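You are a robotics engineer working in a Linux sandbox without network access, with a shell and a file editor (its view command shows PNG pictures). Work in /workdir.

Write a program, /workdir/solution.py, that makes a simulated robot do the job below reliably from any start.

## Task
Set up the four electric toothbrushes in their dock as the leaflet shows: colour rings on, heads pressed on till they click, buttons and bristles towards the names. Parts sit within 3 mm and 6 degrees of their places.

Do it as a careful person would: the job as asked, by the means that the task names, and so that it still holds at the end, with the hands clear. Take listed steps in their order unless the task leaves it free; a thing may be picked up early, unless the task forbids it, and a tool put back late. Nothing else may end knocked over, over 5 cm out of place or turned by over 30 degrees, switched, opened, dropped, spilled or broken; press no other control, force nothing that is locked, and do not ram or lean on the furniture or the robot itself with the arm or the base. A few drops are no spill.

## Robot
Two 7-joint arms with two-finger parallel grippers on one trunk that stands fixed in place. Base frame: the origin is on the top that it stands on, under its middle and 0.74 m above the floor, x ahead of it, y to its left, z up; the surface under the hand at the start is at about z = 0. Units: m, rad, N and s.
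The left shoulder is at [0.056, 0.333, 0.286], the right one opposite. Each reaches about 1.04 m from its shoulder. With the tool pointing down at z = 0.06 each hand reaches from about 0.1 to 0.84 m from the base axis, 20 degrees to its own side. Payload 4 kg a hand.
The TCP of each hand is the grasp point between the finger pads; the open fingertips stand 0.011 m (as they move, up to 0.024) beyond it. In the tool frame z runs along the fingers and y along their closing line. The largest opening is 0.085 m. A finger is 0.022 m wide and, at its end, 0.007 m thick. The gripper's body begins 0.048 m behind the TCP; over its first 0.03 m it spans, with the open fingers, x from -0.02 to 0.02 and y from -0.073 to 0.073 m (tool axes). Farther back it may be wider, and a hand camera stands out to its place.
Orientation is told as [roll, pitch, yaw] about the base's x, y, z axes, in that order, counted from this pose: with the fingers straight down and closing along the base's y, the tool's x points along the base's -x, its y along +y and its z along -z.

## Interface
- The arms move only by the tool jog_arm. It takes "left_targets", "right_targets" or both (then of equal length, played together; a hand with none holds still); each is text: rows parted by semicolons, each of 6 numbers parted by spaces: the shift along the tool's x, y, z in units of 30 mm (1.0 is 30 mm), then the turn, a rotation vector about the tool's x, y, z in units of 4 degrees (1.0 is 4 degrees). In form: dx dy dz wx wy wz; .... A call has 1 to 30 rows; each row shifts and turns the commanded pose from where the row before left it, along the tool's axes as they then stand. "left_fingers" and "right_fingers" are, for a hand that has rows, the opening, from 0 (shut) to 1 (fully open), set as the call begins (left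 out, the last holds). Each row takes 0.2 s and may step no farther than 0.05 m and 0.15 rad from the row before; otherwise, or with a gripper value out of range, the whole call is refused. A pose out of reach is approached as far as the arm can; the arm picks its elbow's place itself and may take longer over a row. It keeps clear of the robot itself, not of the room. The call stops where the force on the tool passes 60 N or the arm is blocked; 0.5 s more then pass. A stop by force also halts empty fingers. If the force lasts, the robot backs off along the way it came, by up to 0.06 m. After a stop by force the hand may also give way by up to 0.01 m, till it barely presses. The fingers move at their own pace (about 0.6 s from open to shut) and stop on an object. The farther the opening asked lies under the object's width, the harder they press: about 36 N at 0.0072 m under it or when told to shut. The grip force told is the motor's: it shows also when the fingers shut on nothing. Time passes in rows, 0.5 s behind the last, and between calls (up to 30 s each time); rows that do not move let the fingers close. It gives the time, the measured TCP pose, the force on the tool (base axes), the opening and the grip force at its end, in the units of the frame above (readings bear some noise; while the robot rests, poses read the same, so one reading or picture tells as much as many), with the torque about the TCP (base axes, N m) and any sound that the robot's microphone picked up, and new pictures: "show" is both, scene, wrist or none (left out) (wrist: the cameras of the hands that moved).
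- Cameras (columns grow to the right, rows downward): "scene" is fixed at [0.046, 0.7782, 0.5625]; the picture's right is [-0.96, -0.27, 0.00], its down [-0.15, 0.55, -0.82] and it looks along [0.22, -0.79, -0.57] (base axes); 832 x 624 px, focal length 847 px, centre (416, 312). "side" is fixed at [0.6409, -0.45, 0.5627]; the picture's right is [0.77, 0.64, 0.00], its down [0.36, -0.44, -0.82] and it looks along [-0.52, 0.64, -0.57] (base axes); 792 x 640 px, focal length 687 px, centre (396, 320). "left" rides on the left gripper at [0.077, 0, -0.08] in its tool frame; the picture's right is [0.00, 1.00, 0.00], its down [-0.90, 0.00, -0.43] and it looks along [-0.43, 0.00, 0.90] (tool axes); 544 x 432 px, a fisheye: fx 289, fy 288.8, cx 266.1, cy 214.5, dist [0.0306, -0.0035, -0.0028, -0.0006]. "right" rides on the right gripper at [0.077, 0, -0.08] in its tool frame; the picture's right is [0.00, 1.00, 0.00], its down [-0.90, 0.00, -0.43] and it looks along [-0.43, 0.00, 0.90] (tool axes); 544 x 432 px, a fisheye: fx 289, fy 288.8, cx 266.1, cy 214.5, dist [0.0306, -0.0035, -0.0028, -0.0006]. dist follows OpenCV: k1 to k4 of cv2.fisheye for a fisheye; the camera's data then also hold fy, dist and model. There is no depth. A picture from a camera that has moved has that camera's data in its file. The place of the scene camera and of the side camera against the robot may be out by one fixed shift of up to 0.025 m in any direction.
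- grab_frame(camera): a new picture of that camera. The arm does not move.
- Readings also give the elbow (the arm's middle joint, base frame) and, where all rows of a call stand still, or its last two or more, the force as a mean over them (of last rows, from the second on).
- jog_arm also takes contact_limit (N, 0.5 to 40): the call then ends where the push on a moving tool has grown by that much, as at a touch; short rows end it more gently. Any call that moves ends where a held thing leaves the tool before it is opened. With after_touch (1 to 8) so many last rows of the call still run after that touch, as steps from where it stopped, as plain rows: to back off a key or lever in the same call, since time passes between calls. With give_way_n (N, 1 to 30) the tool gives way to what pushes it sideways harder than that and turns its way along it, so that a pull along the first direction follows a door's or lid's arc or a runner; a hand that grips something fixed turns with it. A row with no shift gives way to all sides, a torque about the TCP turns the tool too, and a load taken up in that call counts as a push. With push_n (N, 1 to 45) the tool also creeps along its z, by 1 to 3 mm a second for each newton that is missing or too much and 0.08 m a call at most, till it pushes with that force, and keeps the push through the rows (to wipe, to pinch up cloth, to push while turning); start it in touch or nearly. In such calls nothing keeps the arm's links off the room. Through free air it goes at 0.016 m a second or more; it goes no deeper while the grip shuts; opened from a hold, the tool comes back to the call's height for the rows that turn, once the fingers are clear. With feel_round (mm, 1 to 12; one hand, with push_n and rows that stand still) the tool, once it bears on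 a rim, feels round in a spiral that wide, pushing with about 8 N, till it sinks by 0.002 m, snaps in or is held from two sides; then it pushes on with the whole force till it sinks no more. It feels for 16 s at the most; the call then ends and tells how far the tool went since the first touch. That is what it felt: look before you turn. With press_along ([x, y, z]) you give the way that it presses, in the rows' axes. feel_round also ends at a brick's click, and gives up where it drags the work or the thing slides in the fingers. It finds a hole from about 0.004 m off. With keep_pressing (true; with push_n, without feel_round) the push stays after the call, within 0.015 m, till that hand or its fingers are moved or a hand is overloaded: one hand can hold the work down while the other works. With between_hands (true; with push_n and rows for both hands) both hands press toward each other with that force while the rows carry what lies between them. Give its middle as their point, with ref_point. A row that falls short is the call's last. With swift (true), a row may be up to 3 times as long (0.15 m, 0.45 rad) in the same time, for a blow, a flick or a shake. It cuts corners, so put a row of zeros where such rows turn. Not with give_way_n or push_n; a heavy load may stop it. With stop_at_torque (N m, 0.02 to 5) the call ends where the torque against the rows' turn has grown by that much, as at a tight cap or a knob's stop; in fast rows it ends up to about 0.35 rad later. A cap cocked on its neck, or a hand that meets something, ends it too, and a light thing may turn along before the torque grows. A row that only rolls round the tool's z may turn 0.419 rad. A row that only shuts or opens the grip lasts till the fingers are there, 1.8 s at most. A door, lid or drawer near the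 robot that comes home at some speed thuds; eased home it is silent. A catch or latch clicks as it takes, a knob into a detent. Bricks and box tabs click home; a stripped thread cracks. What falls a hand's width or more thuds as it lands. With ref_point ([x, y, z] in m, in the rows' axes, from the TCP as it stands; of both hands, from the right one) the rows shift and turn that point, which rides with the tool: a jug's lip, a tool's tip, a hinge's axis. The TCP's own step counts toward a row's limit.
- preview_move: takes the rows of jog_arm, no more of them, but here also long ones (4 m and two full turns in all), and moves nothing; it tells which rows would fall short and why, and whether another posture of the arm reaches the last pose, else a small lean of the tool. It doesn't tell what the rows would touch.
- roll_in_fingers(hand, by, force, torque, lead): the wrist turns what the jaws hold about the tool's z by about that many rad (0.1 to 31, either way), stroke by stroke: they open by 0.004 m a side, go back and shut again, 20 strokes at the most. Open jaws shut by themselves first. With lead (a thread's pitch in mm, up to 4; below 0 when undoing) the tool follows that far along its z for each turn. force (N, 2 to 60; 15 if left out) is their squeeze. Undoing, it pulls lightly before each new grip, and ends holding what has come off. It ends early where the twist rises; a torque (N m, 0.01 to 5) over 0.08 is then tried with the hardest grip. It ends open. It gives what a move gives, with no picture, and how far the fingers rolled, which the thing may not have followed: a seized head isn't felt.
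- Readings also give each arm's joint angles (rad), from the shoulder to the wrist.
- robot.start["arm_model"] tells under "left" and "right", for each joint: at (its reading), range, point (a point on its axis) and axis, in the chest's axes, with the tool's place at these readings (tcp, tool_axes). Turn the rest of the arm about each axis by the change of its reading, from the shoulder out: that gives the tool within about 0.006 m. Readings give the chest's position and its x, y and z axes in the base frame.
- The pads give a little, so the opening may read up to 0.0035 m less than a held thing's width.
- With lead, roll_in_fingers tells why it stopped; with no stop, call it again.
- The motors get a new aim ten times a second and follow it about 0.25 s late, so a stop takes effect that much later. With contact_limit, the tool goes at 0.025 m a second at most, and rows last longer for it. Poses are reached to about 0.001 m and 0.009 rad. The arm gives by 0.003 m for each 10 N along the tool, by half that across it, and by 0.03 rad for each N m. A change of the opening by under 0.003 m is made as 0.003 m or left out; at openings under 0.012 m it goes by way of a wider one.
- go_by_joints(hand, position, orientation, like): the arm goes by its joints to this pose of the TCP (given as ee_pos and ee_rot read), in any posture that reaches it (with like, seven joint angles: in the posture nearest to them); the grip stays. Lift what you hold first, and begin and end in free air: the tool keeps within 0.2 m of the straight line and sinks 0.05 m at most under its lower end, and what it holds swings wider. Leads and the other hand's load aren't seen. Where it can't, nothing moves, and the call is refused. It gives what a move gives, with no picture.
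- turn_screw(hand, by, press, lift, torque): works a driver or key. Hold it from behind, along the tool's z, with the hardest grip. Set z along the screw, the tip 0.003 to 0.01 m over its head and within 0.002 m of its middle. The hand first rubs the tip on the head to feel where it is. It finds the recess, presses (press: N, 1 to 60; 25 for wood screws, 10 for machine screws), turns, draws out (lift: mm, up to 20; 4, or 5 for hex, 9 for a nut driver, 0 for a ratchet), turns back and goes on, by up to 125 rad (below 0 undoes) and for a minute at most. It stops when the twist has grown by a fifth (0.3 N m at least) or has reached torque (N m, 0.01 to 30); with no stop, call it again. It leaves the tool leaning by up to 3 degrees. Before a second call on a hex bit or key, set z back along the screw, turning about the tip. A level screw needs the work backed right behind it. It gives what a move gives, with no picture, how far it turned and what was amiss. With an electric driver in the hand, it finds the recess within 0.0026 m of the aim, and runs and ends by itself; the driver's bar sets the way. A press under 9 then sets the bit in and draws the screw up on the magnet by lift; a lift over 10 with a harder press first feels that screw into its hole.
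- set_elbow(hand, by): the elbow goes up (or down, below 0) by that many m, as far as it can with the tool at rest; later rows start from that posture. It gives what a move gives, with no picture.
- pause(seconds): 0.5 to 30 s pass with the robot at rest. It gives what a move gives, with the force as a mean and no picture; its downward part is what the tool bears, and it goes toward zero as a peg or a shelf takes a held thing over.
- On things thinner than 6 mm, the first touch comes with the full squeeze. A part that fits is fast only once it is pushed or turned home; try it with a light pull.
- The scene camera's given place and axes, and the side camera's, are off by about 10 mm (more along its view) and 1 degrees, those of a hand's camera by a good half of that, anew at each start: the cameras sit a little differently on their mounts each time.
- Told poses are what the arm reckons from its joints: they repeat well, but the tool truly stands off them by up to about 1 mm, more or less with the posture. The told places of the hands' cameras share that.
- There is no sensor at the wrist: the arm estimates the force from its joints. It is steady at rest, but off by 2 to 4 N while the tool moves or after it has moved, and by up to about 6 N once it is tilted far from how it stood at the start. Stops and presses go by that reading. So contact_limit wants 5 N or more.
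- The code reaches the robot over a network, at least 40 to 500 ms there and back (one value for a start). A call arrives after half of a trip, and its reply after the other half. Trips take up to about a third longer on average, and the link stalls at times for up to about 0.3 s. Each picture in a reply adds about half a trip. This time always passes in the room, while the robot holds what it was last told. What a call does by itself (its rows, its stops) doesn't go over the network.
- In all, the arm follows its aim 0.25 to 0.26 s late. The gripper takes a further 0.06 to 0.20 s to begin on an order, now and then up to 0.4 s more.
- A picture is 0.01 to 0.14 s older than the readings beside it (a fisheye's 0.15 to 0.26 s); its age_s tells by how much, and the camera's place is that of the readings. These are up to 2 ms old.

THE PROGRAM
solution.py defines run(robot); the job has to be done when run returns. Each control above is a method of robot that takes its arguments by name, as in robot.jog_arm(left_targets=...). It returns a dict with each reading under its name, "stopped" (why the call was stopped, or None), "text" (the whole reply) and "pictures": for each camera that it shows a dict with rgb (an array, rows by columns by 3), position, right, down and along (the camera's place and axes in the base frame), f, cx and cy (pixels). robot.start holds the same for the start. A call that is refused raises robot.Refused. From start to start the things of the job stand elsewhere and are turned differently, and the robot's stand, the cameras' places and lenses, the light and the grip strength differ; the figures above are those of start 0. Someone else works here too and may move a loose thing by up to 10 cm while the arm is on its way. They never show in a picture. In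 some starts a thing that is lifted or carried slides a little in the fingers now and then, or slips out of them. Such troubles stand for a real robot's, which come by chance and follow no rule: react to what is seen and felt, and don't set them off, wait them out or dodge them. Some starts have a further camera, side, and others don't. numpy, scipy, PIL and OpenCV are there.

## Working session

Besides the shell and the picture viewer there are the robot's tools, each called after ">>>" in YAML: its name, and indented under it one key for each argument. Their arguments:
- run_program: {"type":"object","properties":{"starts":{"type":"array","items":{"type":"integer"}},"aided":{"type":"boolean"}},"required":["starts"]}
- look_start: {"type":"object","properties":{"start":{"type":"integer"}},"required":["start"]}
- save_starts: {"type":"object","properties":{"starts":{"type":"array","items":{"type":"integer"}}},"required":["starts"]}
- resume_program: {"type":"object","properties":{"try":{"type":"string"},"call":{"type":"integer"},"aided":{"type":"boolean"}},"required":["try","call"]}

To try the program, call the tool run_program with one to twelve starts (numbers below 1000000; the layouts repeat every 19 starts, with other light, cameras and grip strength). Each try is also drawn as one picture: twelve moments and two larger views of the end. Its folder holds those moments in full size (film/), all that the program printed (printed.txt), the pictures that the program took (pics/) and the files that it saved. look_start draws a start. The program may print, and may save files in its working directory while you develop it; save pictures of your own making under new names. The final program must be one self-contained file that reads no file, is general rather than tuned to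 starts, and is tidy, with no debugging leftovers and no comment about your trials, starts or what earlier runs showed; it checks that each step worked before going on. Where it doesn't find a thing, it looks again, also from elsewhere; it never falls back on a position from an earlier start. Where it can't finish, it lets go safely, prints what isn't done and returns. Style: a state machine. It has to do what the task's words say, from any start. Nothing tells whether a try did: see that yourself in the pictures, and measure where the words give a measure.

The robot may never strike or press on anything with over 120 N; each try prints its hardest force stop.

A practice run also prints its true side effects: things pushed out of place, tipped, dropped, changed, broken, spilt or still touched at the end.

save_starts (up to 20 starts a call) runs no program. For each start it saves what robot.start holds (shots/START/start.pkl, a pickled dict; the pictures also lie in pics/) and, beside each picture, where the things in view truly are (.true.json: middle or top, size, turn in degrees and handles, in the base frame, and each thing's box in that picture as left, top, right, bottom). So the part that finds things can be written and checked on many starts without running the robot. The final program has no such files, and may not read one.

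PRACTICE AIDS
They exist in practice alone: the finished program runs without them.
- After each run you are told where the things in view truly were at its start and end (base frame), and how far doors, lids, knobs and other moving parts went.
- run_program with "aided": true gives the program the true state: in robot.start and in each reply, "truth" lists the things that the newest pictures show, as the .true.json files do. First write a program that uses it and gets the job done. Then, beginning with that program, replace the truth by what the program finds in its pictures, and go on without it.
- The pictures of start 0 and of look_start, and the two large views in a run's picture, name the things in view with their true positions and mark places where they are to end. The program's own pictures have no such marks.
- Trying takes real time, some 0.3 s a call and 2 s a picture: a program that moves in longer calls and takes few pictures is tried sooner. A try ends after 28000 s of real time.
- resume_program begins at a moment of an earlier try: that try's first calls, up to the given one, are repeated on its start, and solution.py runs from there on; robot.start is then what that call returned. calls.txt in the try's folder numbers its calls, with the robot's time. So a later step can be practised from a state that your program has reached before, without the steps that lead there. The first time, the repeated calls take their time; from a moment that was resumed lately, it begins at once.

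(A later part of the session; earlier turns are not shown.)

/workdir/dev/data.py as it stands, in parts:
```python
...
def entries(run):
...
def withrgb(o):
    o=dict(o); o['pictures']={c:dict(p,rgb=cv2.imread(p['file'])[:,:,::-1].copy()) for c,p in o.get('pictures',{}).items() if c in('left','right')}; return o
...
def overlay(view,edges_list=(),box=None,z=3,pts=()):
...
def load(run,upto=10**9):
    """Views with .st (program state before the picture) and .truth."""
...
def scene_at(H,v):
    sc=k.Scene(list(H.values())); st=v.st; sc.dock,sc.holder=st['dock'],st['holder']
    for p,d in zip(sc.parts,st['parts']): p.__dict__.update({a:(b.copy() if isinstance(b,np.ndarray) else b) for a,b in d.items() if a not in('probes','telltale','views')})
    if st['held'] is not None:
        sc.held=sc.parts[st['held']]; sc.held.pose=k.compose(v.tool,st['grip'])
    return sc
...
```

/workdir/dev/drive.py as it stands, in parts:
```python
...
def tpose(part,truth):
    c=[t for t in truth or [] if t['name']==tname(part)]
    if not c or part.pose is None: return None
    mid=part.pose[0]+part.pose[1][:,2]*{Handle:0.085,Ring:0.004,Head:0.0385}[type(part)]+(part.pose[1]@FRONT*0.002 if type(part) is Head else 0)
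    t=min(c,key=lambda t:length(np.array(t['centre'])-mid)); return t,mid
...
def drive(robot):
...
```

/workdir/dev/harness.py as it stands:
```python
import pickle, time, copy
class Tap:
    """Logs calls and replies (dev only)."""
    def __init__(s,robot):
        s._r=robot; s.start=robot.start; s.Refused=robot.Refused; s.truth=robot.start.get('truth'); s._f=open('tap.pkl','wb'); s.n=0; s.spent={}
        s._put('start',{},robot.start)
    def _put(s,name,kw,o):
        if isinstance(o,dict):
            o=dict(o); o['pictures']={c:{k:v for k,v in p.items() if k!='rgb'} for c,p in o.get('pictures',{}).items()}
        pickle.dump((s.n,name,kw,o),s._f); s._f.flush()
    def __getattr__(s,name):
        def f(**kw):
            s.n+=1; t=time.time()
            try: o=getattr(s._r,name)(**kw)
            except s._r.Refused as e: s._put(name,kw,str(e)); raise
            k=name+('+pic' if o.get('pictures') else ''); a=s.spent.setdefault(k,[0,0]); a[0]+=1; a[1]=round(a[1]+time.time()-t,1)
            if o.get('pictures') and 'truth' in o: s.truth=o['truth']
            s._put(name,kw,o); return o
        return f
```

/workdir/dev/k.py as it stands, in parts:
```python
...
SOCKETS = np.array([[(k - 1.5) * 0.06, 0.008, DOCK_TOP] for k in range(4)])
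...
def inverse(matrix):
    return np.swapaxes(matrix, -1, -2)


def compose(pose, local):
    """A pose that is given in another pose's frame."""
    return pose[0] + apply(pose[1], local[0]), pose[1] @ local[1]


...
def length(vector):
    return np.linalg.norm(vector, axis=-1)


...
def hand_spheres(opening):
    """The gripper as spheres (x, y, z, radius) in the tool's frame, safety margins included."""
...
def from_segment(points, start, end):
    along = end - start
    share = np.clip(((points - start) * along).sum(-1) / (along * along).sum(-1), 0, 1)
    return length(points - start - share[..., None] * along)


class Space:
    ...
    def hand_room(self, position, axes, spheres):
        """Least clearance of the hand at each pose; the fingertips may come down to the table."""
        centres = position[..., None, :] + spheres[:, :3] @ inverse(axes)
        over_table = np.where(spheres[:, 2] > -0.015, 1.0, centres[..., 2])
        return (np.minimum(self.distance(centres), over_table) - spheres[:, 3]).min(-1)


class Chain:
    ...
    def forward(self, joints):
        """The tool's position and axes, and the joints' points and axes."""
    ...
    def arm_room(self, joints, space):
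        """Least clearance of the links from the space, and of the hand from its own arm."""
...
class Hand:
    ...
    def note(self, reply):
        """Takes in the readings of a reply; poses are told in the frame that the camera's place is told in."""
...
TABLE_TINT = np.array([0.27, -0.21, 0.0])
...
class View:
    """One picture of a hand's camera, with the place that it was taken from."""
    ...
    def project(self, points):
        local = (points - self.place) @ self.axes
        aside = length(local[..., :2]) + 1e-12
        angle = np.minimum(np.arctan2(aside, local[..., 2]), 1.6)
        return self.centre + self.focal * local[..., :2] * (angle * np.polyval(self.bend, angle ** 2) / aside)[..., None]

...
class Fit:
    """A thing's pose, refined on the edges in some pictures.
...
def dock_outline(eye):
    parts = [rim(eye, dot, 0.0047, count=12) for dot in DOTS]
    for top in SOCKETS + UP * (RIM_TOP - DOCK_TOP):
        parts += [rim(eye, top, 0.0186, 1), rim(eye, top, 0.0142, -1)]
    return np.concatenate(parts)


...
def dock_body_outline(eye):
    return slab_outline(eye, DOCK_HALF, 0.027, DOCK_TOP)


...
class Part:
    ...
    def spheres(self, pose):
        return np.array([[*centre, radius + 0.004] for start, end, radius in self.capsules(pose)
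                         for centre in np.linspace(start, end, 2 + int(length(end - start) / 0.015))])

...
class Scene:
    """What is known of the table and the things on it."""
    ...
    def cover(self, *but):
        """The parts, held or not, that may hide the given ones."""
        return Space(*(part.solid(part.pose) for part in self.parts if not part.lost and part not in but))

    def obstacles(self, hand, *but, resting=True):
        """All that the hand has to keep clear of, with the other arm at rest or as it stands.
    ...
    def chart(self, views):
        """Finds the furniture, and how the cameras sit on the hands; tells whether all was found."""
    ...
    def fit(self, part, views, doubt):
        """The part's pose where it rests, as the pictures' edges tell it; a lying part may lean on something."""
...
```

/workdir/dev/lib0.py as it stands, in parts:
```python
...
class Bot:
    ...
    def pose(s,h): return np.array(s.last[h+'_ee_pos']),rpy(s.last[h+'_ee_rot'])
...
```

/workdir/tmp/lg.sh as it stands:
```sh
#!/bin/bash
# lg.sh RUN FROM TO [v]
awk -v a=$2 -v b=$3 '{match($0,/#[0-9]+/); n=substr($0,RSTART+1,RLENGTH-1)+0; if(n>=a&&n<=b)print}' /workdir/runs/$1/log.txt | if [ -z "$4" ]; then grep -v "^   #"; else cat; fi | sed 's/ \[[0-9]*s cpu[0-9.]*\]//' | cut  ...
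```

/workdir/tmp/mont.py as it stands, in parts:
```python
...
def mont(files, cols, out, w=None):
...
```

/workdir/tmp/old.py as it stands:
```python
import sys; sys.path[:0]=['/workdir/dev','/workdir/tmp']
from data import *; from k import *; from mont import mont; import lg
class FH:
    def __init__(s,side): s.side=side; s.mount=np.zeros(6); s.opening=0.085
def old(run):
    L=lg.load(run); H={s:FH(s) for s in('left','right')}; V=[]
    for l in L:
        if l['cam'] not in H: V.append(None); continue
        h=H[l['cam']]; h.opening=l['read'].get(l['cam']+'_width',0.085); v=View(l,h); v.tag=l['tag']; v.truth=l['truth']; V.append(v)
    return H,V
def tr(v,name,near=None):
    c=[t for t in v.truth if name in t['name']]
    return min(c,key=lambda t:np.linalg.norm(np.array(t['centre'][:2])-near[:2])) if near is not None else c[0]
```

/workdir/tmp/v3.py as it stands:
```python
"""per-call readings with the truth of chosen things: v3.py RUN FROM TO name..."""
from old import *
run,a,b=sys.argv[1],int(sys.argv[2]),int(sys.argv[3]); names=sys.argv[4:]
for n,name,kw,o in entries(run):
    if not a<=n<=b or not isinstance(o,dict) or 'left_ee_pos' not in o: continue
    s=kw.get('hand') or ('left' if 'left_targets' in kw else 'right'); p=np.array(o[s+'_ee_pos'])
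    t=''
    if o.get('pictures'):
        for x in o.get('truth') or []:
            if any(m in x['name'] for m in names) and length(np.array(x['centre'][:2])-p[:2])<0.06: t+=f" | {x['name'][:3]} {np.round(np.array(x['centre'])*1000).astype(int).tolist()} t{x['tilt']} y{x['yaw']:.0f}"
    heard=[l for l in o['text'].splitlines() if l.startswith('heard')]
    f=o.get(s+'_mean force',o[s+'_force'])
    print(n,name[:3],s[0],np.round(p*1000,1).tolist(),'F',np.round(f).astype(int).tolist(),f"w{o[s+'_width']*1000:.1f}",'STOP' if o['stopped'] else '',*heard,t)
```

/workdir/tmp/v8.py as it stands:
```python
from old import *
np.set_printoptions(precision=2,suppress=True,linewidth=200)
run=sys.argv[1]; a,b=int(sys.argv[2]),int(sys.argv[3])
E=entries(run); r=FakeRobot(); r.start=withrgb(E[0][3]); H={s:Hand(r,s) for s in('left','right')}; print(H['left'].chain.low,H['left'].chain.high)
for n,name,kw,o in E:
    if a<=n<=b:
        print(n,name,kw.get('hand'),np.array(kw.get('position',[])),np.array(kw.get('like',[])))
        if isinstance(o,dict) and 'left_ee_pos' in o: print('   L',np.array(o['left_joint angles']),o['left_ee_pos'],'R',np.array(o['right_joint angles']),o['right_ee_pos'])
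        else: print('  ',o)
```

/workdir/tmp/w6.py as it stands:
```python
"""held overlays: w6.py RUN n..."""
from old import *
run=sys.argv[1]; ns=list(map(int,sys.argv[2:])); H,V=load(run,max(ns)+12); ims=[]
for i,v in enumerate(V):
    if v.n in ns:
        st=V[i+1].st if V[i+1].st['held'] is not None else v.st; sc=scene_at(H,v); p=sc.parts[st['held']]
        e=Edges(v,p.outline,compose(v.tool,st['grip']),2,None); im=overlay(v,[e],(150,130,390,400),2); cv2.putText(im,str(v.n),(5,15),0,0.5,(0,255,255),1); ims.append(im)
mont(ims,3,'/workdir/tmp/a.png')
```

View /workdir/tmp/a.png

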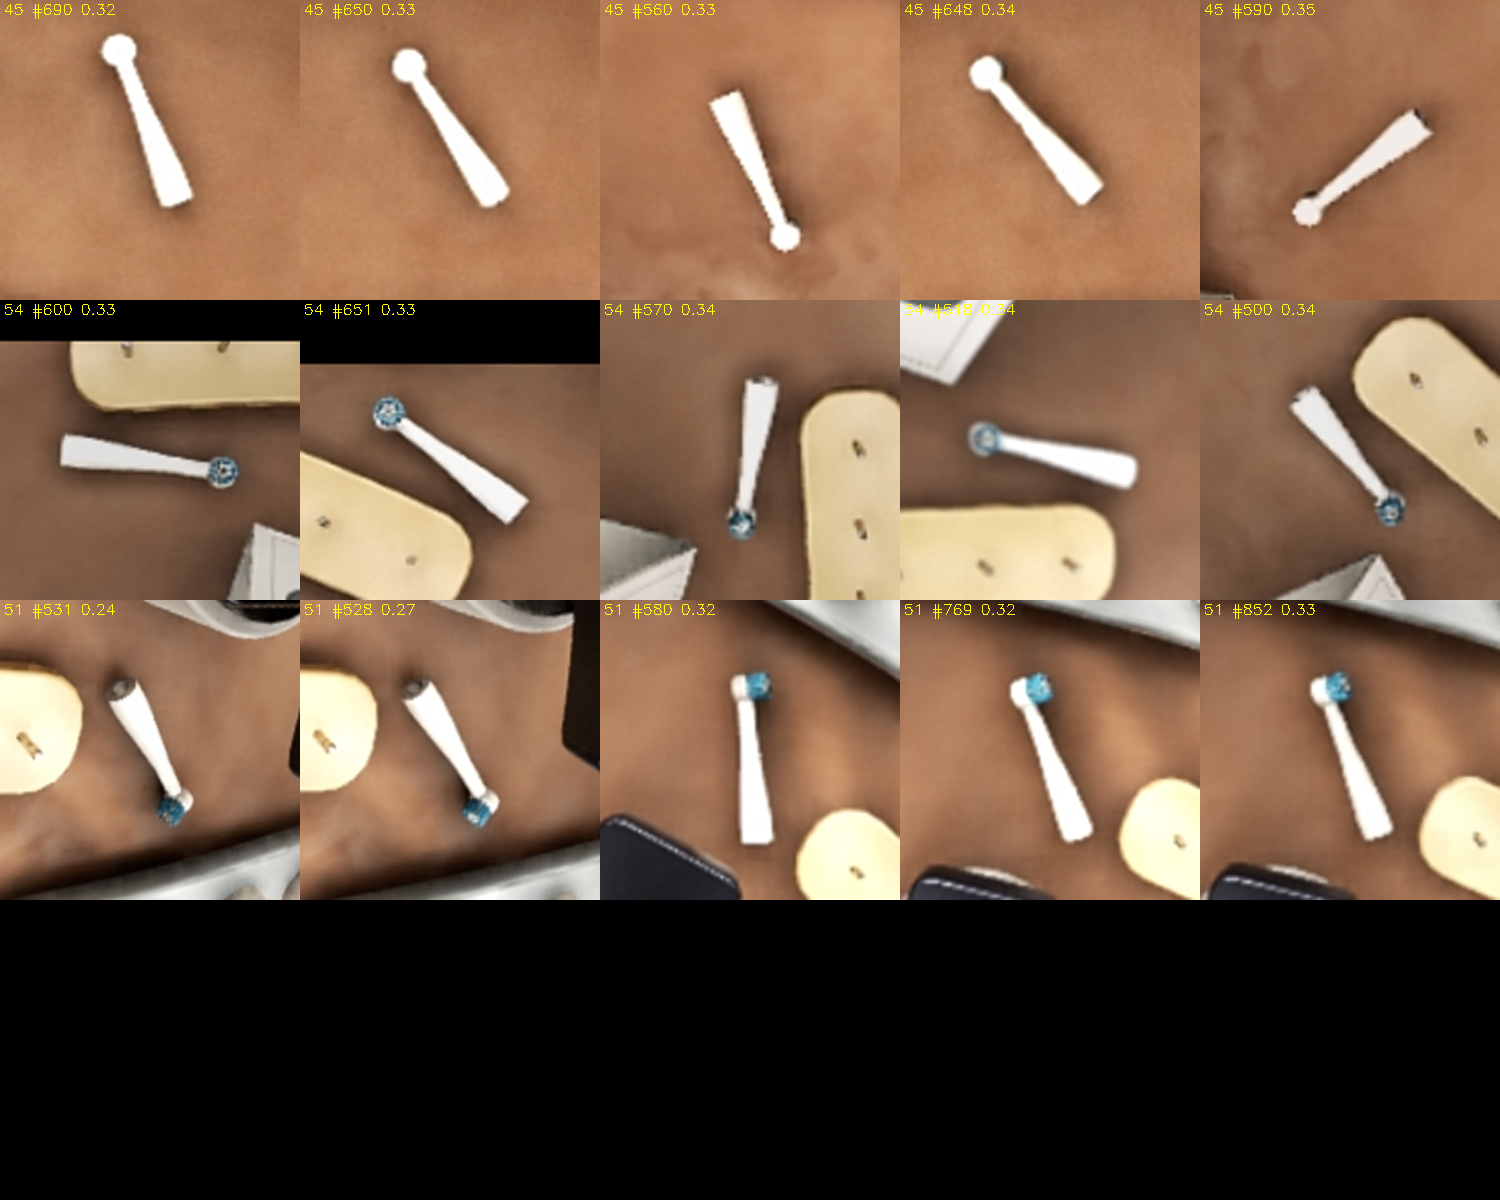

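```bash
cd /workdir; export OPENBLAS_NUM_THREADS=1; W=170 tmp/lg.sh 016_start56 72 135 v | cut -c1-120; python tmp/v3.py 016_start56 84 96 pink; echo; W=170 tmp/lg.sh 016_start62 208 290 v | cut -c1-120;  python tmp/v3.py 016_start62 226 238 pink
```

```text
#72-72 CHOOSE Ha2 left cost 1.4 pitch 15 rise 0.21 aside False
   #75 measure Ha2 True (1,1,0,-1°) d1.6
   #77 measure Ha2 True (1,0,-0,-1°) d1.6
   #80 measure Ha2 True (1,1,-0,-0°) d1.0
   #84 held (1,0,-0,-0°) grip [-28.3   0.4 124.4]
#72-84 GRASP Ha2 
#84-85 CARRY Ha2 
   #86 held (1,1,-0,1°) grip [-27.8   0.5 125. ]
   #88 held (2,-1,3,1°,tilt3/2) grip [-24.1   0.7 125.5]
   #92 held (3,-2,4,-1°,tilt4/3) grip [-18.9   0.9 125.4]
   #96 held (1,1,4,-1°,tilt7/9) grip [-36.1   1.9 121.9]
   #100 held (3,-1,2,0°,tilt4/6) grip [-24.9   0.5 126.6]
   #104 held (3,-2,3,-0°,tilt5/2) grip [-19.5   0.7 126.2]
   #108 held (2,-1,2,-0°,tilt8/5) grip [-28.2   0.9 125.1]
   #112 held (3,-2,3,-0°,tilt5/2) grip [-24.2   0.6 125. ]
   #116 held (3,-4,1,-0°,tilt7/2) grip [-20.    0.8 127.4]
#85-119 INSERT Ha2 TROUBLE the pink handle does not go in
#119-121 RECOVER Ha2 
#121-122 CARRY Ha2 
   #123 held (-0,-0,2,-1°,tilt10/9) grip [-37.4   2.  121.9]
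   #125 held (-0,-2,3,-0°,tilt3/2) grip [-32.4   0.6 122.3]
#122-127 INSERT Ha2 gap 4.4 F [ 0.5 -1.7 -0.5]
#127-130 RELEASE Ha2 (-4,-8,0,-1°)
#130-130 CHOOSE Ha2 
#130-135 SEARCH Ha2 Ha0(1,-1,-0,-1°) Ha1(-2,-5,-9,78°,tilt106/92) Ha2(1,0,-0,89°) Ha3(-1,-1,-0,2°) Ri0(-1,1,-0) Ri1(-2,2
#135-135 CHOOSE Ha2 
#135-137 INSPECT Ha2 Ha0(1,-1,-0,-1°)d5.4 Ha1(-2,-5,-9,78°,tilt106/92)dinf Ha2(1,0,-0,89°)dinf Ha3(-1,-1,-0,1°)d1.3
84 jog l [258.9, -92.0, 338.3] F [1, -1, 0] w25.2   | pin [257, -96, 295] t0 y-24
85 go_ l [389.8, -218.8, 337.0] F [2, 0, -1] w25.2  
86 jog l [389.8, -218.9, 337.5] F [1, -1, -1] w25.2   | pin [390, -224, 294] t0 y12
88 jog l [389.6, -218.5, 174.1] F [2, -1, -1] w24.9   | pin [389, -222, 128] t3 y12
89 jog l [390.2, -218.3, 170.4] F [-1, -1, 1] w24.9  
90 jog l [390.5, -219.5, 164.8] F [0, -2, 1] w24.9 STOP 
91 jog l [390.2, -218.6, 173.6] F [0, -1, -2] w24.9  
92 jog l [389.8, -218.1, 173.4] F [3, 0, -1] w24.9   | pin [388, -220, 127] t4 y13
93 jog l [389.0, -217.0, 168.7] F [1, -2, -1] w24.9  
94 jog l [389.2, -217.5, 165.0] F [0, -3, 2] w24.9 STOP 
95 jog l [388.7, -216.5, 172.4] F [0, 0, -1] w24.9  
96 jog l [391.2, -218.8, 172.5] F [1, -1, 0] w24.9   | pin [388, -219, 126] t7 y13

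#208-208 CHOOSE Ha2 left cost 5.9 pitch 45 rise 0.21 aside False
   #211 measure Ha2 True (1,-0,0,-0°) d1.8
   #213 measure Ha2 True (1,-0,0,-0°) d1.8
   #216 measure Ha2 True (1,-0,0,-0°) d1.8
   #220 held (1,0,0,-0°) grip [-79.1   0.   96. ]
#208-220 GRASP Ha2 
#220-228 CARRY Ha2 
   #229 held (3,-1,-31,-18°,tilt3/1) grip [-102.1   -2.7  114.7]
   #231 held (3,-0,-27,-17°,tilt2/0) grip [-99.4  -2.8 111.6]
   #235 held (3,-0,-29,-18°,tilt2/0) grip [-101.    -2.6  112.1]
   #239 held (3,-1,-25,-17°) grip [-97.3  -2.3 109.7]
   #243 held (5,1,-30,-17°,tilt2/2) grip [-104.4   -0.1  108.9]
   #247 held (4,-0,-30,-17°) grip [-106.    -0.6  108.8]
   #251 held (1,-0,-30,-18°,tilt2/3) grip [-101.8   -2.4  113.4]
   #255 held (3,-0,-27,-17°) grip [-99.   -1.7 111.3]
   #259 held (4,-1,-27,-17°,tilt2/0) grip [-100.6   -2.2  110.2]
#228-262 INSERT Ha2 TROUBLE the pink handle does not go in
#262-264 RECOVER Ha2 
#264-266 CARRY Ha2 
   #267 held (1,2,-31,-17°) grip [-102.1   -2.1  113.3]
   #269 held (1,2,-28,-18°,tilt2/0) grip [-100.2   -2.2  111.5]
   #273 held (-4,-7,-14,-14°,tilt2/1) grip [-100.5   -2.2  115. ]
   #277 held (-5,-9,-12,-11°,tilt2/3) grip [-96.2   3.3 118.8]
   #281 held (-1,-12,-10,-11°,tilt3/7) grip [-94.9 -12.4 116.3]
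#266-283 INSERT Ha2 gap -9.8 F [-2.3 -1.5  0.4]
#283-286 RELEASE Ha2 (8,-20,0,-11°)
#286-286 CHOOSE Ha2 
#286-291 SEARCH Ha2 Ha0(0,1,-0,1°) Ha1(0,-1,0,-0°) Ha2(0,-0,0,19°) Ha3(0,-0,-0,2°) Ri0(0,-1,-0) Ri1(1,-2,-0) Ri2(2,-1,-0
226 go_ l [254.8, 273.5, 268.3] F [-4, -3, -1] w23.2  
227 go_ l [198.6, 237.2, 302.9] F [-2, -2, -1] w22.7  
228 go_ l [215.1, 206.7, 334.1] F [-3, -1, -1] w22.7  
229 jog l [215.1, 206.8, 334.0] F [-3, -1, -1] w22.7   | pin [201, 205, 296] t3 y-66
231 jog l [216.1, 209.4, 198.8] F [-3, 0, -2] w22.7   | pin [201, 207, 161] t2 y-67
232 jog l [215.6, 209.1, 190.4] F [-3, 0, -1] w22.7  
233 jog l [215.8, 210.1, 156.1] F [-3, -1, 0] w22.7  
234 jog l [216.1, 209.9, 195.6] F [-4, -3, -3] w22.7  
235 jog l [215.9, 209.8, 194.4] F [-4, -2, -2] w22.7   | pin [201, 207, 157] t2 y-66
236 jog l [218.1, 210.4, 192.0] F [-5, -2, -1] w22.7  
237 jog l [218.4, 210.5, 156.4] F [-2, -1, 0] w22.7  
238 jog l [218.1, 210.6, 197.6] F [-4, 0, -3] w22.7  
```

```bash
cd /workdir/tmp; export OPENBLAS_NUM_THREADS=1; python v3.py 016_start62 216 229 pink; python v8.py 016_start62 221 228 | grep go_by; python w6.py 016_start62 220 229 231; cp a.png r0.png; W=170 ./lg.sh 016_start55 227 256 v | cut -c1-130;  W=170 ./lg.sh 016_start51 370 397 v | cut -c1-130; W=170 ./lg.sh 016_start60 180 212 v | cut -c1-130; python v3.py 016_start60 194 210 black
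```

```text
216 jog l [144.4, 462.1, 125.1] F [-2, -1, 2] w42.0   | pin [132, 459, 85] t0 y-74
217 jog l [144.3, 462.1, 125.1] F [-2, -2, 2] w42.0  
218 jog l [144.8, 462.8, 125.3] F [-2, -1, 2] w24.8  
219 jog l [144.8, 462.4, 150.2] F [-2, 0, -3] w24.8  
220 jog l [144.6, 462.3, 334.6] F [-1, 0, -1] w24.8   | pin [132, 459, 295] t0 y-74
222 go_ l [192.3, 435.7, 288.5] F [-3, 0, -1] w24.8  
223 go_ l [225.3, 378.2, 265.4] F [4, -1, -2] w23.5  
224 go_ l [211.7, 323.5, 255.2] F [14, -5, -8] w22.7  
225 go_ l [210.6, 256.8, 275.1] F [-3, 3, -2] w23.2  
226 go_ l [254.8, 273.5, 268.3] F [-4, -3, -1] w23.2  
227 go_ l [198.6, 237.2, 302.9] F [-2, -2, -1] w22.7  
228 go_ l [215.1, 206.7, 334.1] F [-3, -1, -1] w22.7  
229 jog l [215.1, 206.8, 334.0] F [-3, -1, -1] w22.7   | pin [201, 205, 296] t3 y-66
221 go_by_joints left [0.22 0.38 0.27] [-0.03  0.52  0.17  1.85  0.06  1.8  -0.21]
222 go_by_joints left [0.19 0.44 0.29] [ 0.23  0.54  0.9   1.88  0.07  1.77 -1.18]
223 go_by_joints left [0.22 0.38 0.27] [-0.03  0.52  0.17  1.85  0.06  1.8  -0.21]
224 go_by_joints left [0.2  0.33 0.27] [-0.24  0.64 -0.33  1.88  0.02  1.84  0.55]
225 go_by_joints left [0.21 0.26 0.27] [-0.22  0.6  -0.6   1.84 -0.06  1.79  0.85]
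226 go_by_joints left [0.25 0.27 0.27] [-0.31  0.67 -0.7   1.72  0.03  1.83  1.12]
227 go_by_joints left [0.2  0.24 0.3 ] [-0.44  0.69 -1.06  1.82 -0.05  1.79  1.51]
228 go_by_joints left [0.22 0.21 0.33] [-0.61  0.67 -1.44  1.76  0.    1.74  2.08]
#227-227 CHOOSE He0 right cost 2.7 pitch 0 rise 0.20 aside False
   #230 measure He0 True (-1,-1,0,-4°) d3.4
   #232 measure He0 True (-0,0,1,-3°) d3.4
   #235 measure He0 True (-1,-0,1,-0°) d3.4
   #239 held (-1,-1,1,1°) grip [ 0.9  0.7 85.5]
#227-239 GRASP He0 
#239-240 CARRY He0 
   #241 held (-1,-1,0,2°) grip [ 0.8  0.7 85.6]
   #241 measure Ha0 False (0,-5,0,-0°) d1.6
#240-241 INSERT He0 TROUBLE the place for the head of the black brush is not where it was
#241-243 RECOVER He0 
#243-244 CARRY He0 
   #245 held (-0,-1,0,-1°) grip [ 0.5  0.8 85.8]
   #247 held (0,-1,0,-0°) grip [ 0.4  0.8 85.6]
#244-249 INSERT He0 gap 0.1 F [-0.9  1.3  1.3]
#249-252 RELEASE He0 (-0,-0,5,-1°)
#252-252 CHOOSE Ha0 
#252-255 SEARCH Ha0 Ha0(-5,-1,0,2°) Ha1(-1,-1,0,-1°) Ha2(-1,-1,0,1°) Ha3(-1,-1,0,1°) Ri0(0,-4,0) Ri1(-1,1,0) Ri2(-1,-2,0) Ri3(-2,-
#255-255 CHOOSE He0 
#255-281 SEARCH He0 Ha0(-5,-1,0,2°) Ha1(-1,-1,0,-1°) Ha2(-1,-1,0,1°) Ha3(-1,-1,0,1°) Ri0(0,-4,0) Ri1(-1,1,0) Ri2(-1,-2,0) Ri3(-2,-
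   #372 measure He1 True (1,-2,0,-6°) d3.4
   #374 measure He1 True (0,-4,0,-6°) d3.4
   #377 measure He1 True (0,-4,0,-8°) d3.4
   #381 held (0,-3,-1,-2°,tilt3/1) grip [-35.   -1.   77.3]
#381-382 CARRY He1 
   #383 held (1,2,-4,-2°,tilt4/3) grip [-33.8  -0.9  81.4]
   #383 measure Ha1 True (4,4,1,-1°) d1.2
   #385 held (1,2,-2,-2°,tilt5/1) grip [-33.8  -0.9  79.3]
   #385 measure Ha1 False (4,4,1,-1°) d1.2
#382-385 INSERT He1 TROUBLE the place for the head of the white brush is not where it was
#385-387 RECOVER He1 
#387-388 CARRY He1 
   #389 held (0,3,-5,-2°,tilt4/1) grip [-36.5  -1.2  81.5]
   #391 held (1,2,-6,-1°,tilt4/1) grip [-37.   -1.1  81.4]
#388-393 INSERT He1 gap -5.4 F [ 0.6 -0.3  1.5]
#393-396 RELEASE He1 (4,3,6,0°)
#396-396 CHOOSE Ha1 
#396-427 SEARCH Ha1 Ha0(0,0,-0,0°) Ha1(1,-0,1,-2°) Ha2(-0,0,0,-1°) Ha3(1,-0,0,0°) Ri0(-0,0,0) Ri1(2,-1,0) Ri2(-0,0,0) Ri3(-0,1,0) 
#180-180 CHOOSE Ha0 right cost 5.4 pitch 90 rise 0.20 aside True
   #183 measure Ha0 True (22,22,-6,-91°,tilt91/89) dinf
   #185 measure Ha0 True (22,22,-7,-91°,tilt91/90) dinf
#180-188 GRASP Ha0 TROUBLE something is not where it was
#188-190 RECOVER Ha0 
#190-190 CHOOSE Ri1 
#190-193 SEARCH Ri1 Ha0(22,22,-7,-91°,tilt91/90) Ha1(3,7,2,-91°,tilt91/91) Ha2(-0,0,0,-5°) Ha3(0,1,0,-1°) Ri0(-2,1,-0) Ri1(-1,1,-0
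#193-193 CHOOSE Ha0 right cost 6.4 pitch 90 rise 0.20 aside True
   #196 measure Ha0 True (25,26,-15,-91°,tilt91/88) dinf
   #198 measure Ha0 True (25,26,-14,-91°,tilt91/89) dinf
#193-200 GRASP Ha0 TROUBLE the hand met something on its way down to the black handle
#200-202 RECOVER Ha0 
#202-202 CHOOSE Ha0 right cost 8.1 pitch 90 rise 0.21 aside True
   #205 measure Ha0 True (24,25,-13,-91°,tilt91/89) dinf
   #207 measure Ha0 True (24,25,-13,-91°,tilt91/89) dinf
#202-209 GRASP Ha0 TROUBLE the hand met something on its way down to the black handle
#209-211 RECOVER Ha0 
#211-211 CHOOSE Ha0 right cost 8.3 pitch 90 rise 0.21 aside True
#211-218 GRASP Ha0 TROUBLE the hand met something on its way down to the black handle
194 go_ r [94.9, 173.3, 227.3] F [0, -1, 0] w84.8  
195 jog r [94.9, 173.3, 227.0] F [0, 0, 0] w42.4  
196 jog r [94.9, 173.3, 227.0] F [0, 0, 0] w42.4   | bla [110, 211, 13] t91 y149
198 jog r [97.7, 176.5, 54.4] F [0, -1, -1] w42.4   | bla [110, 211, 13] t91 y149
199 jog r [97.9, 177.6, 55.7] F [0, -1, -1] w42.4  
200 jog r [97.6, 177.7, 22.3] F [0, -2, 1] w42.4 STOP 
201 jog r [97.6, 177.7, 22.3] F [0, -1, 0] w42.4  
202 jog r [97.5, 177.0, 147.4] F [0, 0, 0] w42.4  
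203 go_ r [96.8, 177.6, 227.1] F [1, 0, -2] w42.4  
204 jog r [96.8, 177.7, 226.8] F [0, -1, -2] w42.4  
205 jog r [96.8, 177.7, 226.8] F [0, -1, -2] w42.4   | bla [110, 211, 13] t91 y149
207 jog r [97.2, 175.2, 55.1] F [0, 0, -1] w42.4   | bla [110, 211, 13] t91 y149
208 jog r [97.2, 175.3, 55.2] F [0, -1, -1] w42.4  
209 jog r [96.8, 175.6, 22.3] F [0, 0, 1] w42.4 STOP 
210 jog r [96.8, 175.7, 22.3] F [0, 0, 1] w42.4  
```

```bash
cd /workdir/tmp; export OPENBLAS_NUM_THREADS=1; cat > x2.py <<'EOF'
"""clearance along the go_by_joints legs: x2.py RUN a b"""
from old import *
np.set_printoptions(precision=3,suppress=True,linewidth=200)
run=sys.argv[1]; a,b=int(sys.argv[2]),int(sys.argv[3])
H,V=load(run,b+3); base=Scene(list(H.values()))
for h in H.values(): h.mount=np.zeros(3),np.eye(3)
base.chart(V[:12]); v=[v for v in V if v.n<=a][-1]; sc=scene_at(H,v); sc.screens=base.screens; sc.room=base.room; sc.table=base.table
E=entries(run); prev=None
for n,name,kw,o in E:
    if a<=n<=b and isinstance(o,dict) and 'left_ee_pos' in o:
        for h in H.values(): h.note(withrgb(o))
        h=H[kw.get('hand') or ('left' if 'left_targets' in kw else 'right')]; c=h.chain; sp=sc.obstacles(h,resting=False)
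        if prev is not None:
            J=np.linspace(prev,h.joints,15); tip,tool,pts,_=c.forward(J); o=f'{n} arm {c.arm_room(J,sp).min():.3f} hand {sp.hand_room(tip,tool,hand_spheres(h.opening)).min():.3f}'
            if sc.held:
                s=sc.held.spheres(v.st['grip']); cen=tip[:,None]+s[:,:3]@inverse(tool)
                own=np.minimum(from_segment(cen,c.foot,c.shoulder)-0.048,from_segment(cen,pts[:,1,None],pts[:,3,None])-0.047)-s[:,3]
                o+=f' held {sp.hand_room(tip,tool,s).min():.3f} own {own.min():.3f} lowest {(cen[...,2]-s[:,3]).min():.3f} foot {cen[-1,0]}'
            print(o)
        prev=h.joints
EOF
python x2.py 016_start62 220 229
```

```text
222 arm 0.044 hand 0.120 held 0.048 own 0.020 lowest 0.197 foot [0.142 0.356 0.23 ]
223 arm 0.048 hand 0.065 held 0.049 own -0.007 lowest 0.212 foot [0.118 0.347 0.275]
224 arm 0.039 hand 0.038 held 0.040 own -0.012 lowest 0.225 foot [0.109 0.368 0.265]
225 arm 0.039 hand 0.038 held 0.040 own -0.004 lowest 0.229 foot [0.126 0.325 0.249]
226 arm 0.051 hand 0.054 held 0.017 own 0.001 lowest 0.203 foot [0.184 0.345 0.22 ]
227 arm 0.052 hand 0.064 held 0.013 own 0.030 lowest 0.200 foot [0.147 0.292 0.22 ]
228 arm 0.052 hand 0.088 held 0.013 own 0.030 lowest 0.195 foot [0.203 0.205 0.224]
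229 arm 0.084 hand 0.126 held 0.048 own 0.125 lowest 0.206 foot [0.204 0.205 0.223]
```

View /workdir/tmp/r0.png

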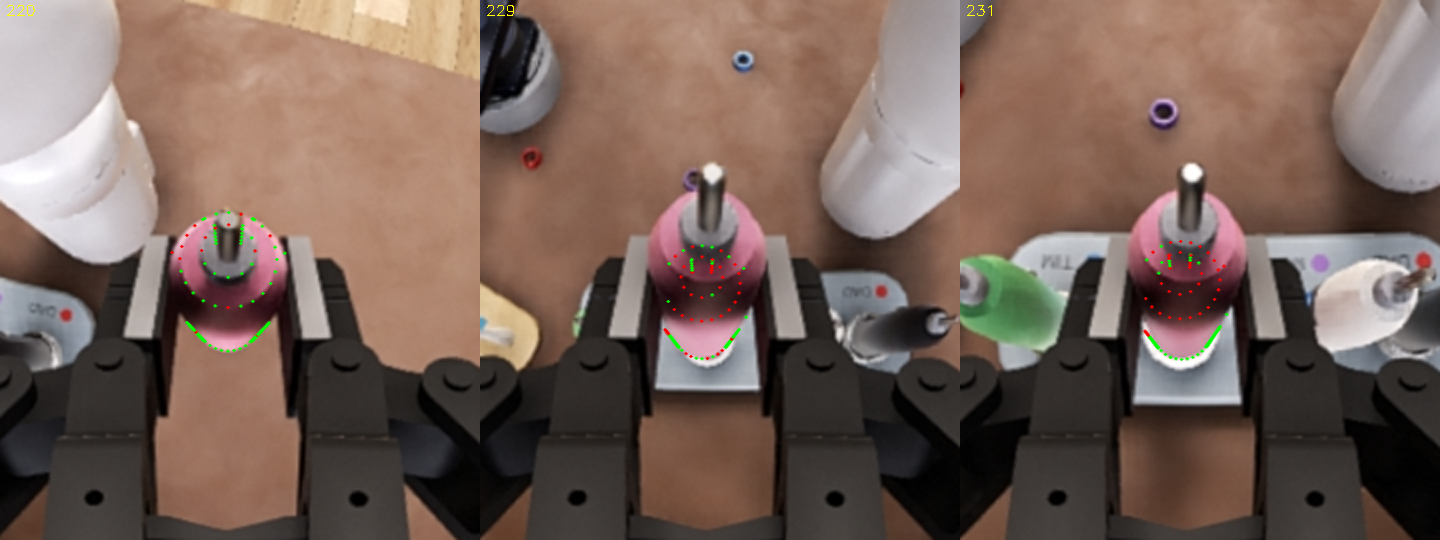

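```bash
cd /workdir/tmp; export OPENBLAS_NUM_THREADS=1; grep -h "measure Ha0\|INSERT Ri0\|RELEASE Ri0\|RELEASE Ha0" ../runs/016_start55/log.txt | cut -c1-70; grep -h "measure Ha1\|INSERT Ri1\|RELEASE Ri1" ../runs/016_start51/log.txt | cut -c1-70; echo; for f in ../runs/01[56]*/log.txt; do grep -H "measure Ha" $f | grep -v "tilt[0-9][0-9]" | grep -v "(-\?[0-3],-\?[0-3],-\?[0-2]," | grep -v "015_start4[45]" | sed 's/.*runs.//;s/.log.txt//' | cut -c1-70; done; cat > x3.py <<'EOF'
"""overlay of the measured handle: x3.py RUN part n..."""
from old import *
run=sys.argv[1]; i=int(sys.argv[2]); ns=list(map(int,sys.argv[3:])); H,V=load(run,max(ns)+12); ims=[]
for j,v in enumerate(V):
    if v.n in ns:
        sc=scene_at(H,v); p=sc.parts[i]; f=sc.fit(p,[v],0.004); print(v.n,f.count,f.shown,f.change*1000)
        c=v.project(p.pose[0]+0.12*p.pose[1][:,2]).astype(int); box=(max(c[0]-60,0),max(c[1]-60,0),c[0]+60,c[1]+60)
        im=overlay(v,f.edges,box,3); cv2.putText(im,str(v.n),(5,15),0,0.5,(0,255,255),1); ims.append(cv2.resize(im,(360,360)))
mont(ims,4,'/workdir/tmp/a.png')
EOF
```

```text
   #34 measure Ha0 True (2,-0,0,1°) d1.9
   #36 measure Ha0 True (2,-0,-0,1°) d1.9
   #39 measure Ha0 True (1,-0,0,1°) d1.9
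#50-53 RELEASE Ha0 (-1,-0,0,1°) [4s cpu0.1]
   #138 measure Ha0 None (-1,-0,0,-0°) d1.6
   #140 measure Ha0 True (-0,-4,0,-0°) d1.6
   #144 measure Ha0 True (0,-5,0,-0°) d1.6
#137-146 INSERT Ri0 gap -1.9 F [ 1.  -1.5  1.4] [22s cpu0.8]
#146-149 RELEASE Ri0 (0,-4,0) [5s cpu0.1]
   #241 measure Ha0 False (0,-5,0,-0°) d1.6
   #298 measure Ha0 True (-1,-0,0,2°) dinf
   #300 measure Ha0 True (-1,-1,0,2°) dinf
   #59 measure Ha1 True (2,-1,0,-2°) d1.8
   #61 measure Ha1 True (2,-1,1,-2°) d1.8
   #64 measure Ha1 True (1,-1,1,-0°) d1.3
   #173 measure Ha1 True (2,-1,0,-1°) d1.7
   #175 measure Ha1 True (1,-1,0,-0°) d1.1
   #178 measure Ha1 True (1,-2,0,-1°) d1.1
#260-261 INSERT Ri1 TROUBLE the purple ring has left the fingers
   #283 measure Ha1 True (2,-1,0,-1°) d1.2
   #285 measure Ha1 True (2,-1,1,-1°) d1.2
#282-287 INSERT Ri1 gap -0.2 F [-1.3  0.3  1. ] [9s cpu0.4]
#287-290 RELEASE Ri1 (2,-1,0) [3s cpu0.1]
   #383 measure Ha1 True (4,4,1,-1°) d1.2
   #385 measure Ha1 False (4,4,1,-1°) d1.2
   #480 measure Ha1 True (1,-0,1,-2°) dinf
   #482 measure Ha1 True (1,-0,1,-2°) dinf

015_start49:   #222 measure Ha3 True (-4,1,0,-1°) d1.4
015_start49:   #224 measure Ha3 True (-4,1,0,-1°) d1.4
015_start49:   #228 measure Ha3 True (-4,1,0,-1°) d1.4
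016_start51:   #349 measure Ha0 True (4,-1,-0,0°) d0.9
016_start51:   #383 measure Ha1 True (4,4,1,-1°) d1.2
016_start51:   #385 measure Ha1 False (4,4,1,-1°) d1.2
016_start55:   #140 measure Ha0 True (-0,-4,0,-0°) d1.6
016_start55:   #144 measure Ha0 True (0,-5,0,-0°) d1.6
016_start55:   #241 measure Ha0 False (0,-5,0,-0°) d1.6
016_start62:   #607 measure Ha2 True (-1,-5,0,1°) d1.1
```

```bash
cd /workdir/tmp; export OPENBLAS_NUM_THREADS=1; python x3.py 016_start55 0 138 140 144 241; cp a.png r0.png; python x3.py 016_start51 1 383 385 480 482; cp a.png r1.png; python x3.py 015_start49 3 220 222 224 228; python -c "
import cv2,numpy as np
cv2.imwrite('a.png',np.vstack([cv2.imread(f) for f in('r0.png','r1.png','a.png')]))"; python v3.py 016_start55 137 147 black red
```

```text
138 7 10 [-1.26190784e+00 -1.04441544e-01  1.22619730e-03 -3.59735587e-03
 -6.52304252e-02 -8.15326244e-10]
140 59 79 [ 6.92800529e-02 -3.72073994e+00  5.94249885e-03 -1.00637606e+00
  6.28137249e-01 -4.01000293e-07]
144 60 78 [ 9.13652799e-01 -9.96116292e-01  6.66985364e-03 -6.56557610e-01
  8.06330862e-01 -4.30727035e-07]
241 33 109 [-2.14277737e+00 -3.62364763e-02 -3.68204574e-03 -3.38191390e-01
  1.72350513e-01 -5.43870948e-10]
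383 13 74 [-2.24018470e+00 -2.93249900e-01 -5.51803173e-04 -1.30057421e-01
 -1.02224459e-02 -3.54376346e-08]
385 12 78 [-2.01065197e-01  1.97728660e+00 -5.02331473e-03  3.62042941e-01
  1.01955241e-01  6.33720045e-08]
480 53 102 [-4.54895247e-01  5.26502316e-02 -1.38816044e-02  1.03050581e+00
 -3.75154049e-01  1.95763495e-06]
482 77 105 [-5.20908331e-02 -1.72408964e-01 -4.66194083e-03  8.71101700e-01
 -1.27188322e-02  1.89690601e-06]
222 68 101 [-1.69722389e+00 -7.41793553e-01  6.98978773e-03  4.32946478e-01
  7.43556470e-02 -6.50326271e-08]
224 41 66 [-1.30929267e-02  1.50969070e-01  9.65503066e-03 -2.81623923e-01
  2.01982555e-01  6.82688841e-08]
228 41 66 [-1.99693371e-02 -2.15287744e-01  4.09049272e-03  3.84626781e-01
  2.00871374e-01 -1.32318418e-08]
137 go_ r [286.7, -335.8, 285.1] F [2, -3, -2] w16.1  
138 jog r [286.5, -336.1, 284.9] F [2, -3, -2] w16.1   | bla [283, -327, 105] t0 y97 | red [283, -327, 262] t2 y-6
140 jog r [287.1, -337.0, 227.8] F [1, -2, -1] w16.1   | bla [283, -327, 105] t0 y97 | red [283, -325, 206] t3 y-6
141 jog r [288.7, -340.8, 223.7] F [2, -1, -1] w16.1  
142 jog r [288.0, -340.3, 192.9] F [2, -3, 1] w16.1 STOP 
143 jog r [287.9, -340.6, 229.0] F [1, -2, -2] w16.1  
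144 jog r [287.9, -340.5, 228.7] F [1, -1, -3] w16.1   | bla [283, -327, 105] t0 y97 | red [283, -329, 207] t8 y-4
145 jog r [290.9, -343.2, 232.6] F [2, -1, -2] w16.1  
146 jog r [290.4, -342.8, 192.4] F [1, -2, 1] w16.1 STOP 
147 jog r [290.4, -342.8, 192.3] F [1, -2, 0] w29.7  
```

View /workdir/tmp/a.png

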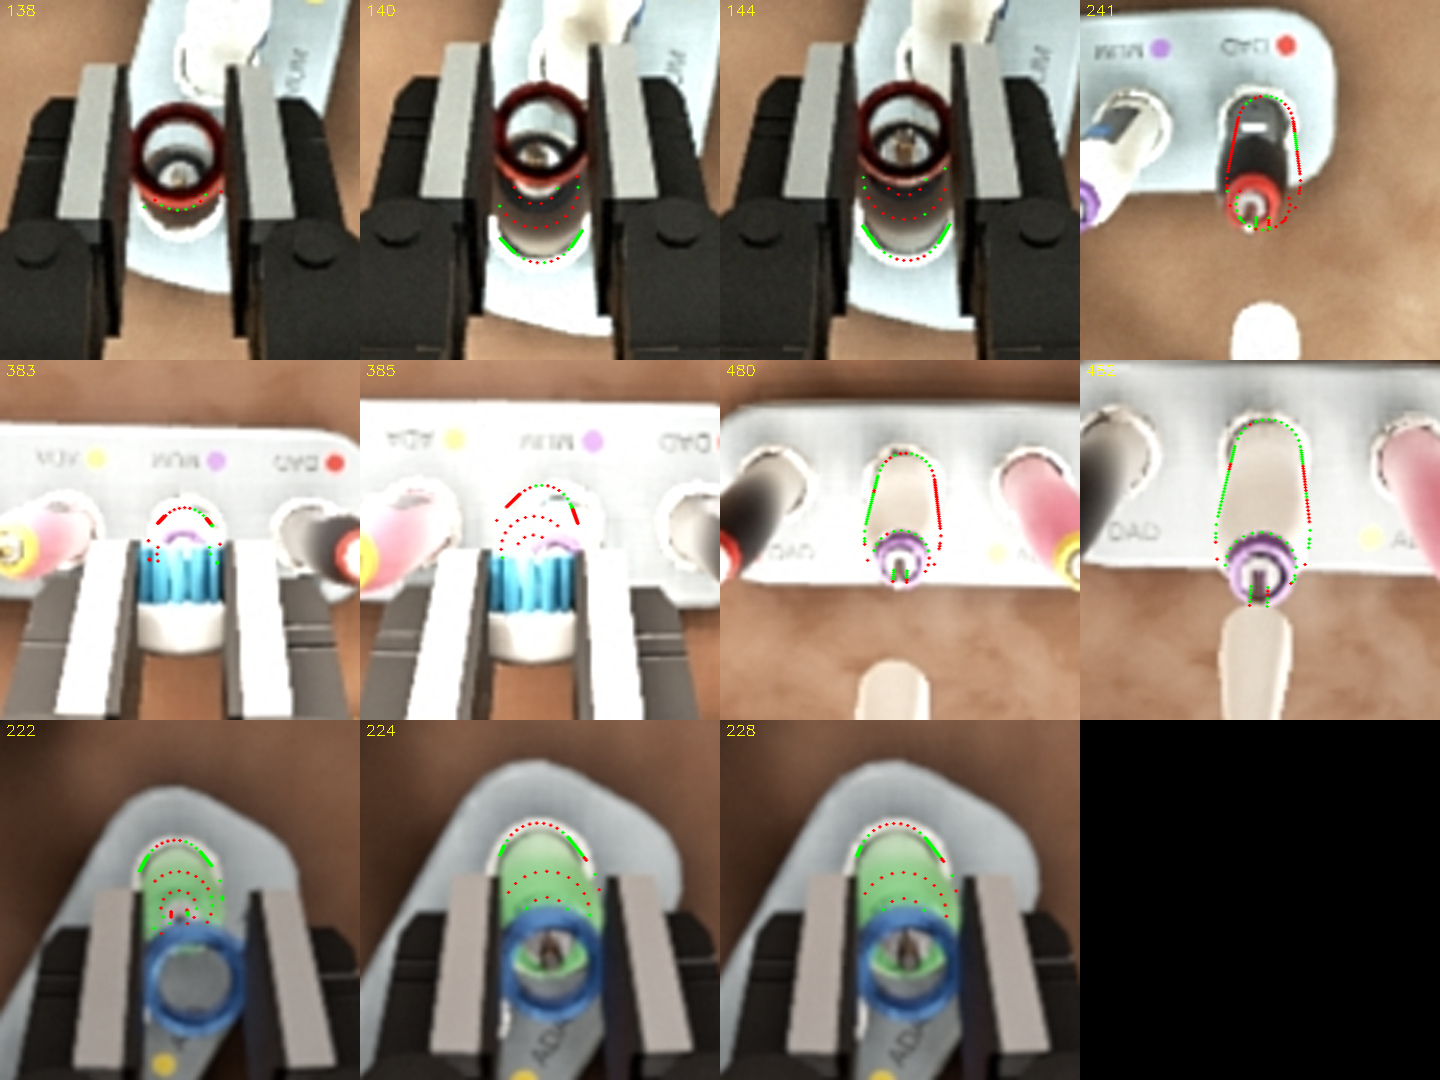

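```bash
cd /workdir/tmp; export OPENBLAS_NUM_THREADS=1; cat > x4.py <<'EOF'
"""collect INSERT views of rings and heads"""
from old import *
import drive,pickle
for run in sys.argv[1:]:
    H,V=load(run); out=[]
    for j,v in enumerate(V[:-1]):
        i=v.st['held']
        if i is None or v.st['state']!='INSERT' or V[j+1].st['held']!=i and V[j+1].st['state']!='RELEASE': continue
        st=dict(v.st,grip=V[j+1].st['grip']); out.append(dict(run=run[2:3]+'_'+run[-2:],n=v.n,i=i,w=v.opening,st=st,truth=v.truth,mount=v.hand.mount,side=v.hand.side,pic=withrgb(v.reply)['pictures'][v.hand.side]))
    pickle.dump(out,open(f'ins_{run}.pkl','wb'))
EOF
for r in 015_start46 015_start48 015_start49 015_start50 015_start52 016_start45 016_start51 016_start53 016_start54 016_start55 016_start61 016_start62 016_start63; do python x4.py $r; done; cat > x5.py <<'EOF'
from old import *
import drive,pickle,glob
np.set_printoptions(precision=1,suppress=True,linewidth=200)
R={}
def both(eye): return np.concatenate([dock_outline(eye),dock_body_outline(eye)])
for f in sorted(glob.glob('ins_*.pkl')):
    for d in pickle.load(open(f,'rb')):
        if d['i']<4: continue
        h=FH(d['side']); h.opening=d['w']; h.mount=d['mount']; h.table_tint=TABLE_TINT; v=View(d['pic'],h); v.st=d['st']; sc=scene_at({'a':h},v); p=sc.held; ha=sc.parts[p.slot]
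        if length((p.pose[0]-ha.pose[0])[:2])>0.02 or not p.upright: continue
        r=drive.tpose(p,d['truth']); r2=drive.tpose(ha,d['truth'])
        if not r or not r2: continue
        e_part=(r[1]-r[0]['centre'])[:2]; true=np.array(r2[0]['centre'][:2]); res={}; last=ha.pose
        def note(name,pos): res[name]=length(pos[:2]-true-e_part)*1000; res[name+'abs']=length(pos[:2]-true)*1000
        f0=sc.fit(ha,[v],0.004); note('now',f0.pose[0] if f0.support>0.35 and f0.count>=20 else last[0])
        note('olddock',compose(sc.dock,(SOCKETS[p.slot],np.eye(3)))[0])
        for nm,outl in(('dock',dock_outline),('both',both)):
            fd=Fit(outl,sc.dock,[v],(0.004,0.004,0.0003,0.001,0.001,0.02),5,sc.cover()); s=compose(fd.pose,(SOCKETS[p.slot],np.eye(3)))[0]; note(nm,s); res[nm+'sup']=100*(1-fd.support); res[nm+'n']=-fd.count
            for sp in(0.0007,0.00015):
                f1=Fit(handle_outline,(s,last[1]),[v],(sp,sp,0.0003,0.002,0.002,1e-4),2.5,sc.cover(ha),np.eye(3),s); note(nm+f'+h{sp}',f1.pose[0]+0.15*f1.pose[1][:,2])
        near=p.pose[0][2]<0.2
        for k_,x in res.items(): R.setdefault((k_,near),[]).append(x)
for k_,r in sorted(R.items(),key=lambda x:(x[0][1],'abs' in x[0][0])): print(k_,len(r),np.percentile(r,[50,90,97,100]))
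EOF
python x5.py
```

```text
('now', np.False_) 188 [0.9 2.  3.4 4.5]
('olddock', np.False_) 188 [1.3 2.8 3.5 4.2]
('dock', np.False_) 188 [1.7 2.9 3.5 3.8]
('docksup', np.False_) 188 [33.1 43.3 46.8 52.5]
('dockn', np.False_) 188 [-108.5  -55.4  -30.   -17. ]
('dock+h0.0007', np.False_) 188 [0.9 2.  3.  3.7]
('dock+h0.00015', np.False_) 188 [1.3 2.6 3.2 4. ]
('both', np.False_) 188 [1.6 2.8 3.3 4. ]
('bothsup', np.False_) 188 [38.4 48.  51.2 57.7]
('bothn', np.False_) 188 [-131.   -70.1  -36.7  -21. ]
('both+h0.0007', np.False_) 188 [0.9 1.9 2.7 3.8]
('both+h0.00015', np.False_) 188 [1.3 2.5 3.  4.1]
('nowabs', np.False_) 188 [0.9 2.8 3.7 5.3]
('olddockabs', np.False_) 188 [1.2 2.3 3.6 3.8]
('dockabs', np.False_) 188 [1.5 2.5 3.4 4.2]
('dock+h0.0007abs', np.False_) 188 [0.9 1.9 2.8 4. ]
('dock+h0.00015abs', np.False_) 188 [1.1 2.2 3.  3.9]
('bothabs', np.False_) 188 [1.4 2.5 3.4 4.2]
('both+h0.0007abs', np.False_) 188 [0.9 1.9 2.8 3.8]
('both+h0.00015abs', np.False_) 188 [1.1 2.2 3.  4. ]
('now', np.True_) 8 [1.  2.4 2.7 2.9]
('olddock', np.True_) 8 [1.5 2.2 2.5 2.7]
('dock', np.True_) 8 [1.6 2.7 3.1 3.2]
('docksup', np.True_) 8 [37.1 41.9 43.7 44.4]
('dockn', np.True_) 8 [-79.5 -28.4 -22.5 -20. ]
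('dock+h0.0007', np.True_) 8 [1.  1.5 1.9 2.1]
('dock+h0.00015', np.True_) 8 [1.5 2.4 2.7 2.9]
('both', np.True_) 8 [1.6 2.8 3.  3.1]
('bothsup', np.True_) 8 [41.3 48.6 50.2 50.9]
('bothn', np.True_) 8 [-92.5 -38.3 -29.  -25. ]
('both+h0.0007', np.True_) 8 [1.1 1.4 1.9 2.1]
('both+h0.00015', np.True_) 8 [1.6 2.4 2.6 2.8]
('nowabs', np.True_) 8 [1.3 5.2 5.2 5.2]
('olddockabs', np.True_) 8 [1.4 2.  2.  2. ]
('dockabs', np.True_) 8 [2.1 3.3 3.6 3.7]
('dock+h0.0007abs', np.True_) 8 [1.3 3.2 3.8 4. ]
('dock+h0.00015abs', np.True_) 8 [1.8 3.  3.3 3.5]
('bothabs', np.True_) 8 [2.1 3.5 3.5 3.5]
('both+h0.0007abs', np.True_) 8 [1.3 3.2 3.6 3.8]
('both+h0.00015abs', np.True_) 8 [1.8 3.2 3.3 3.4]
```

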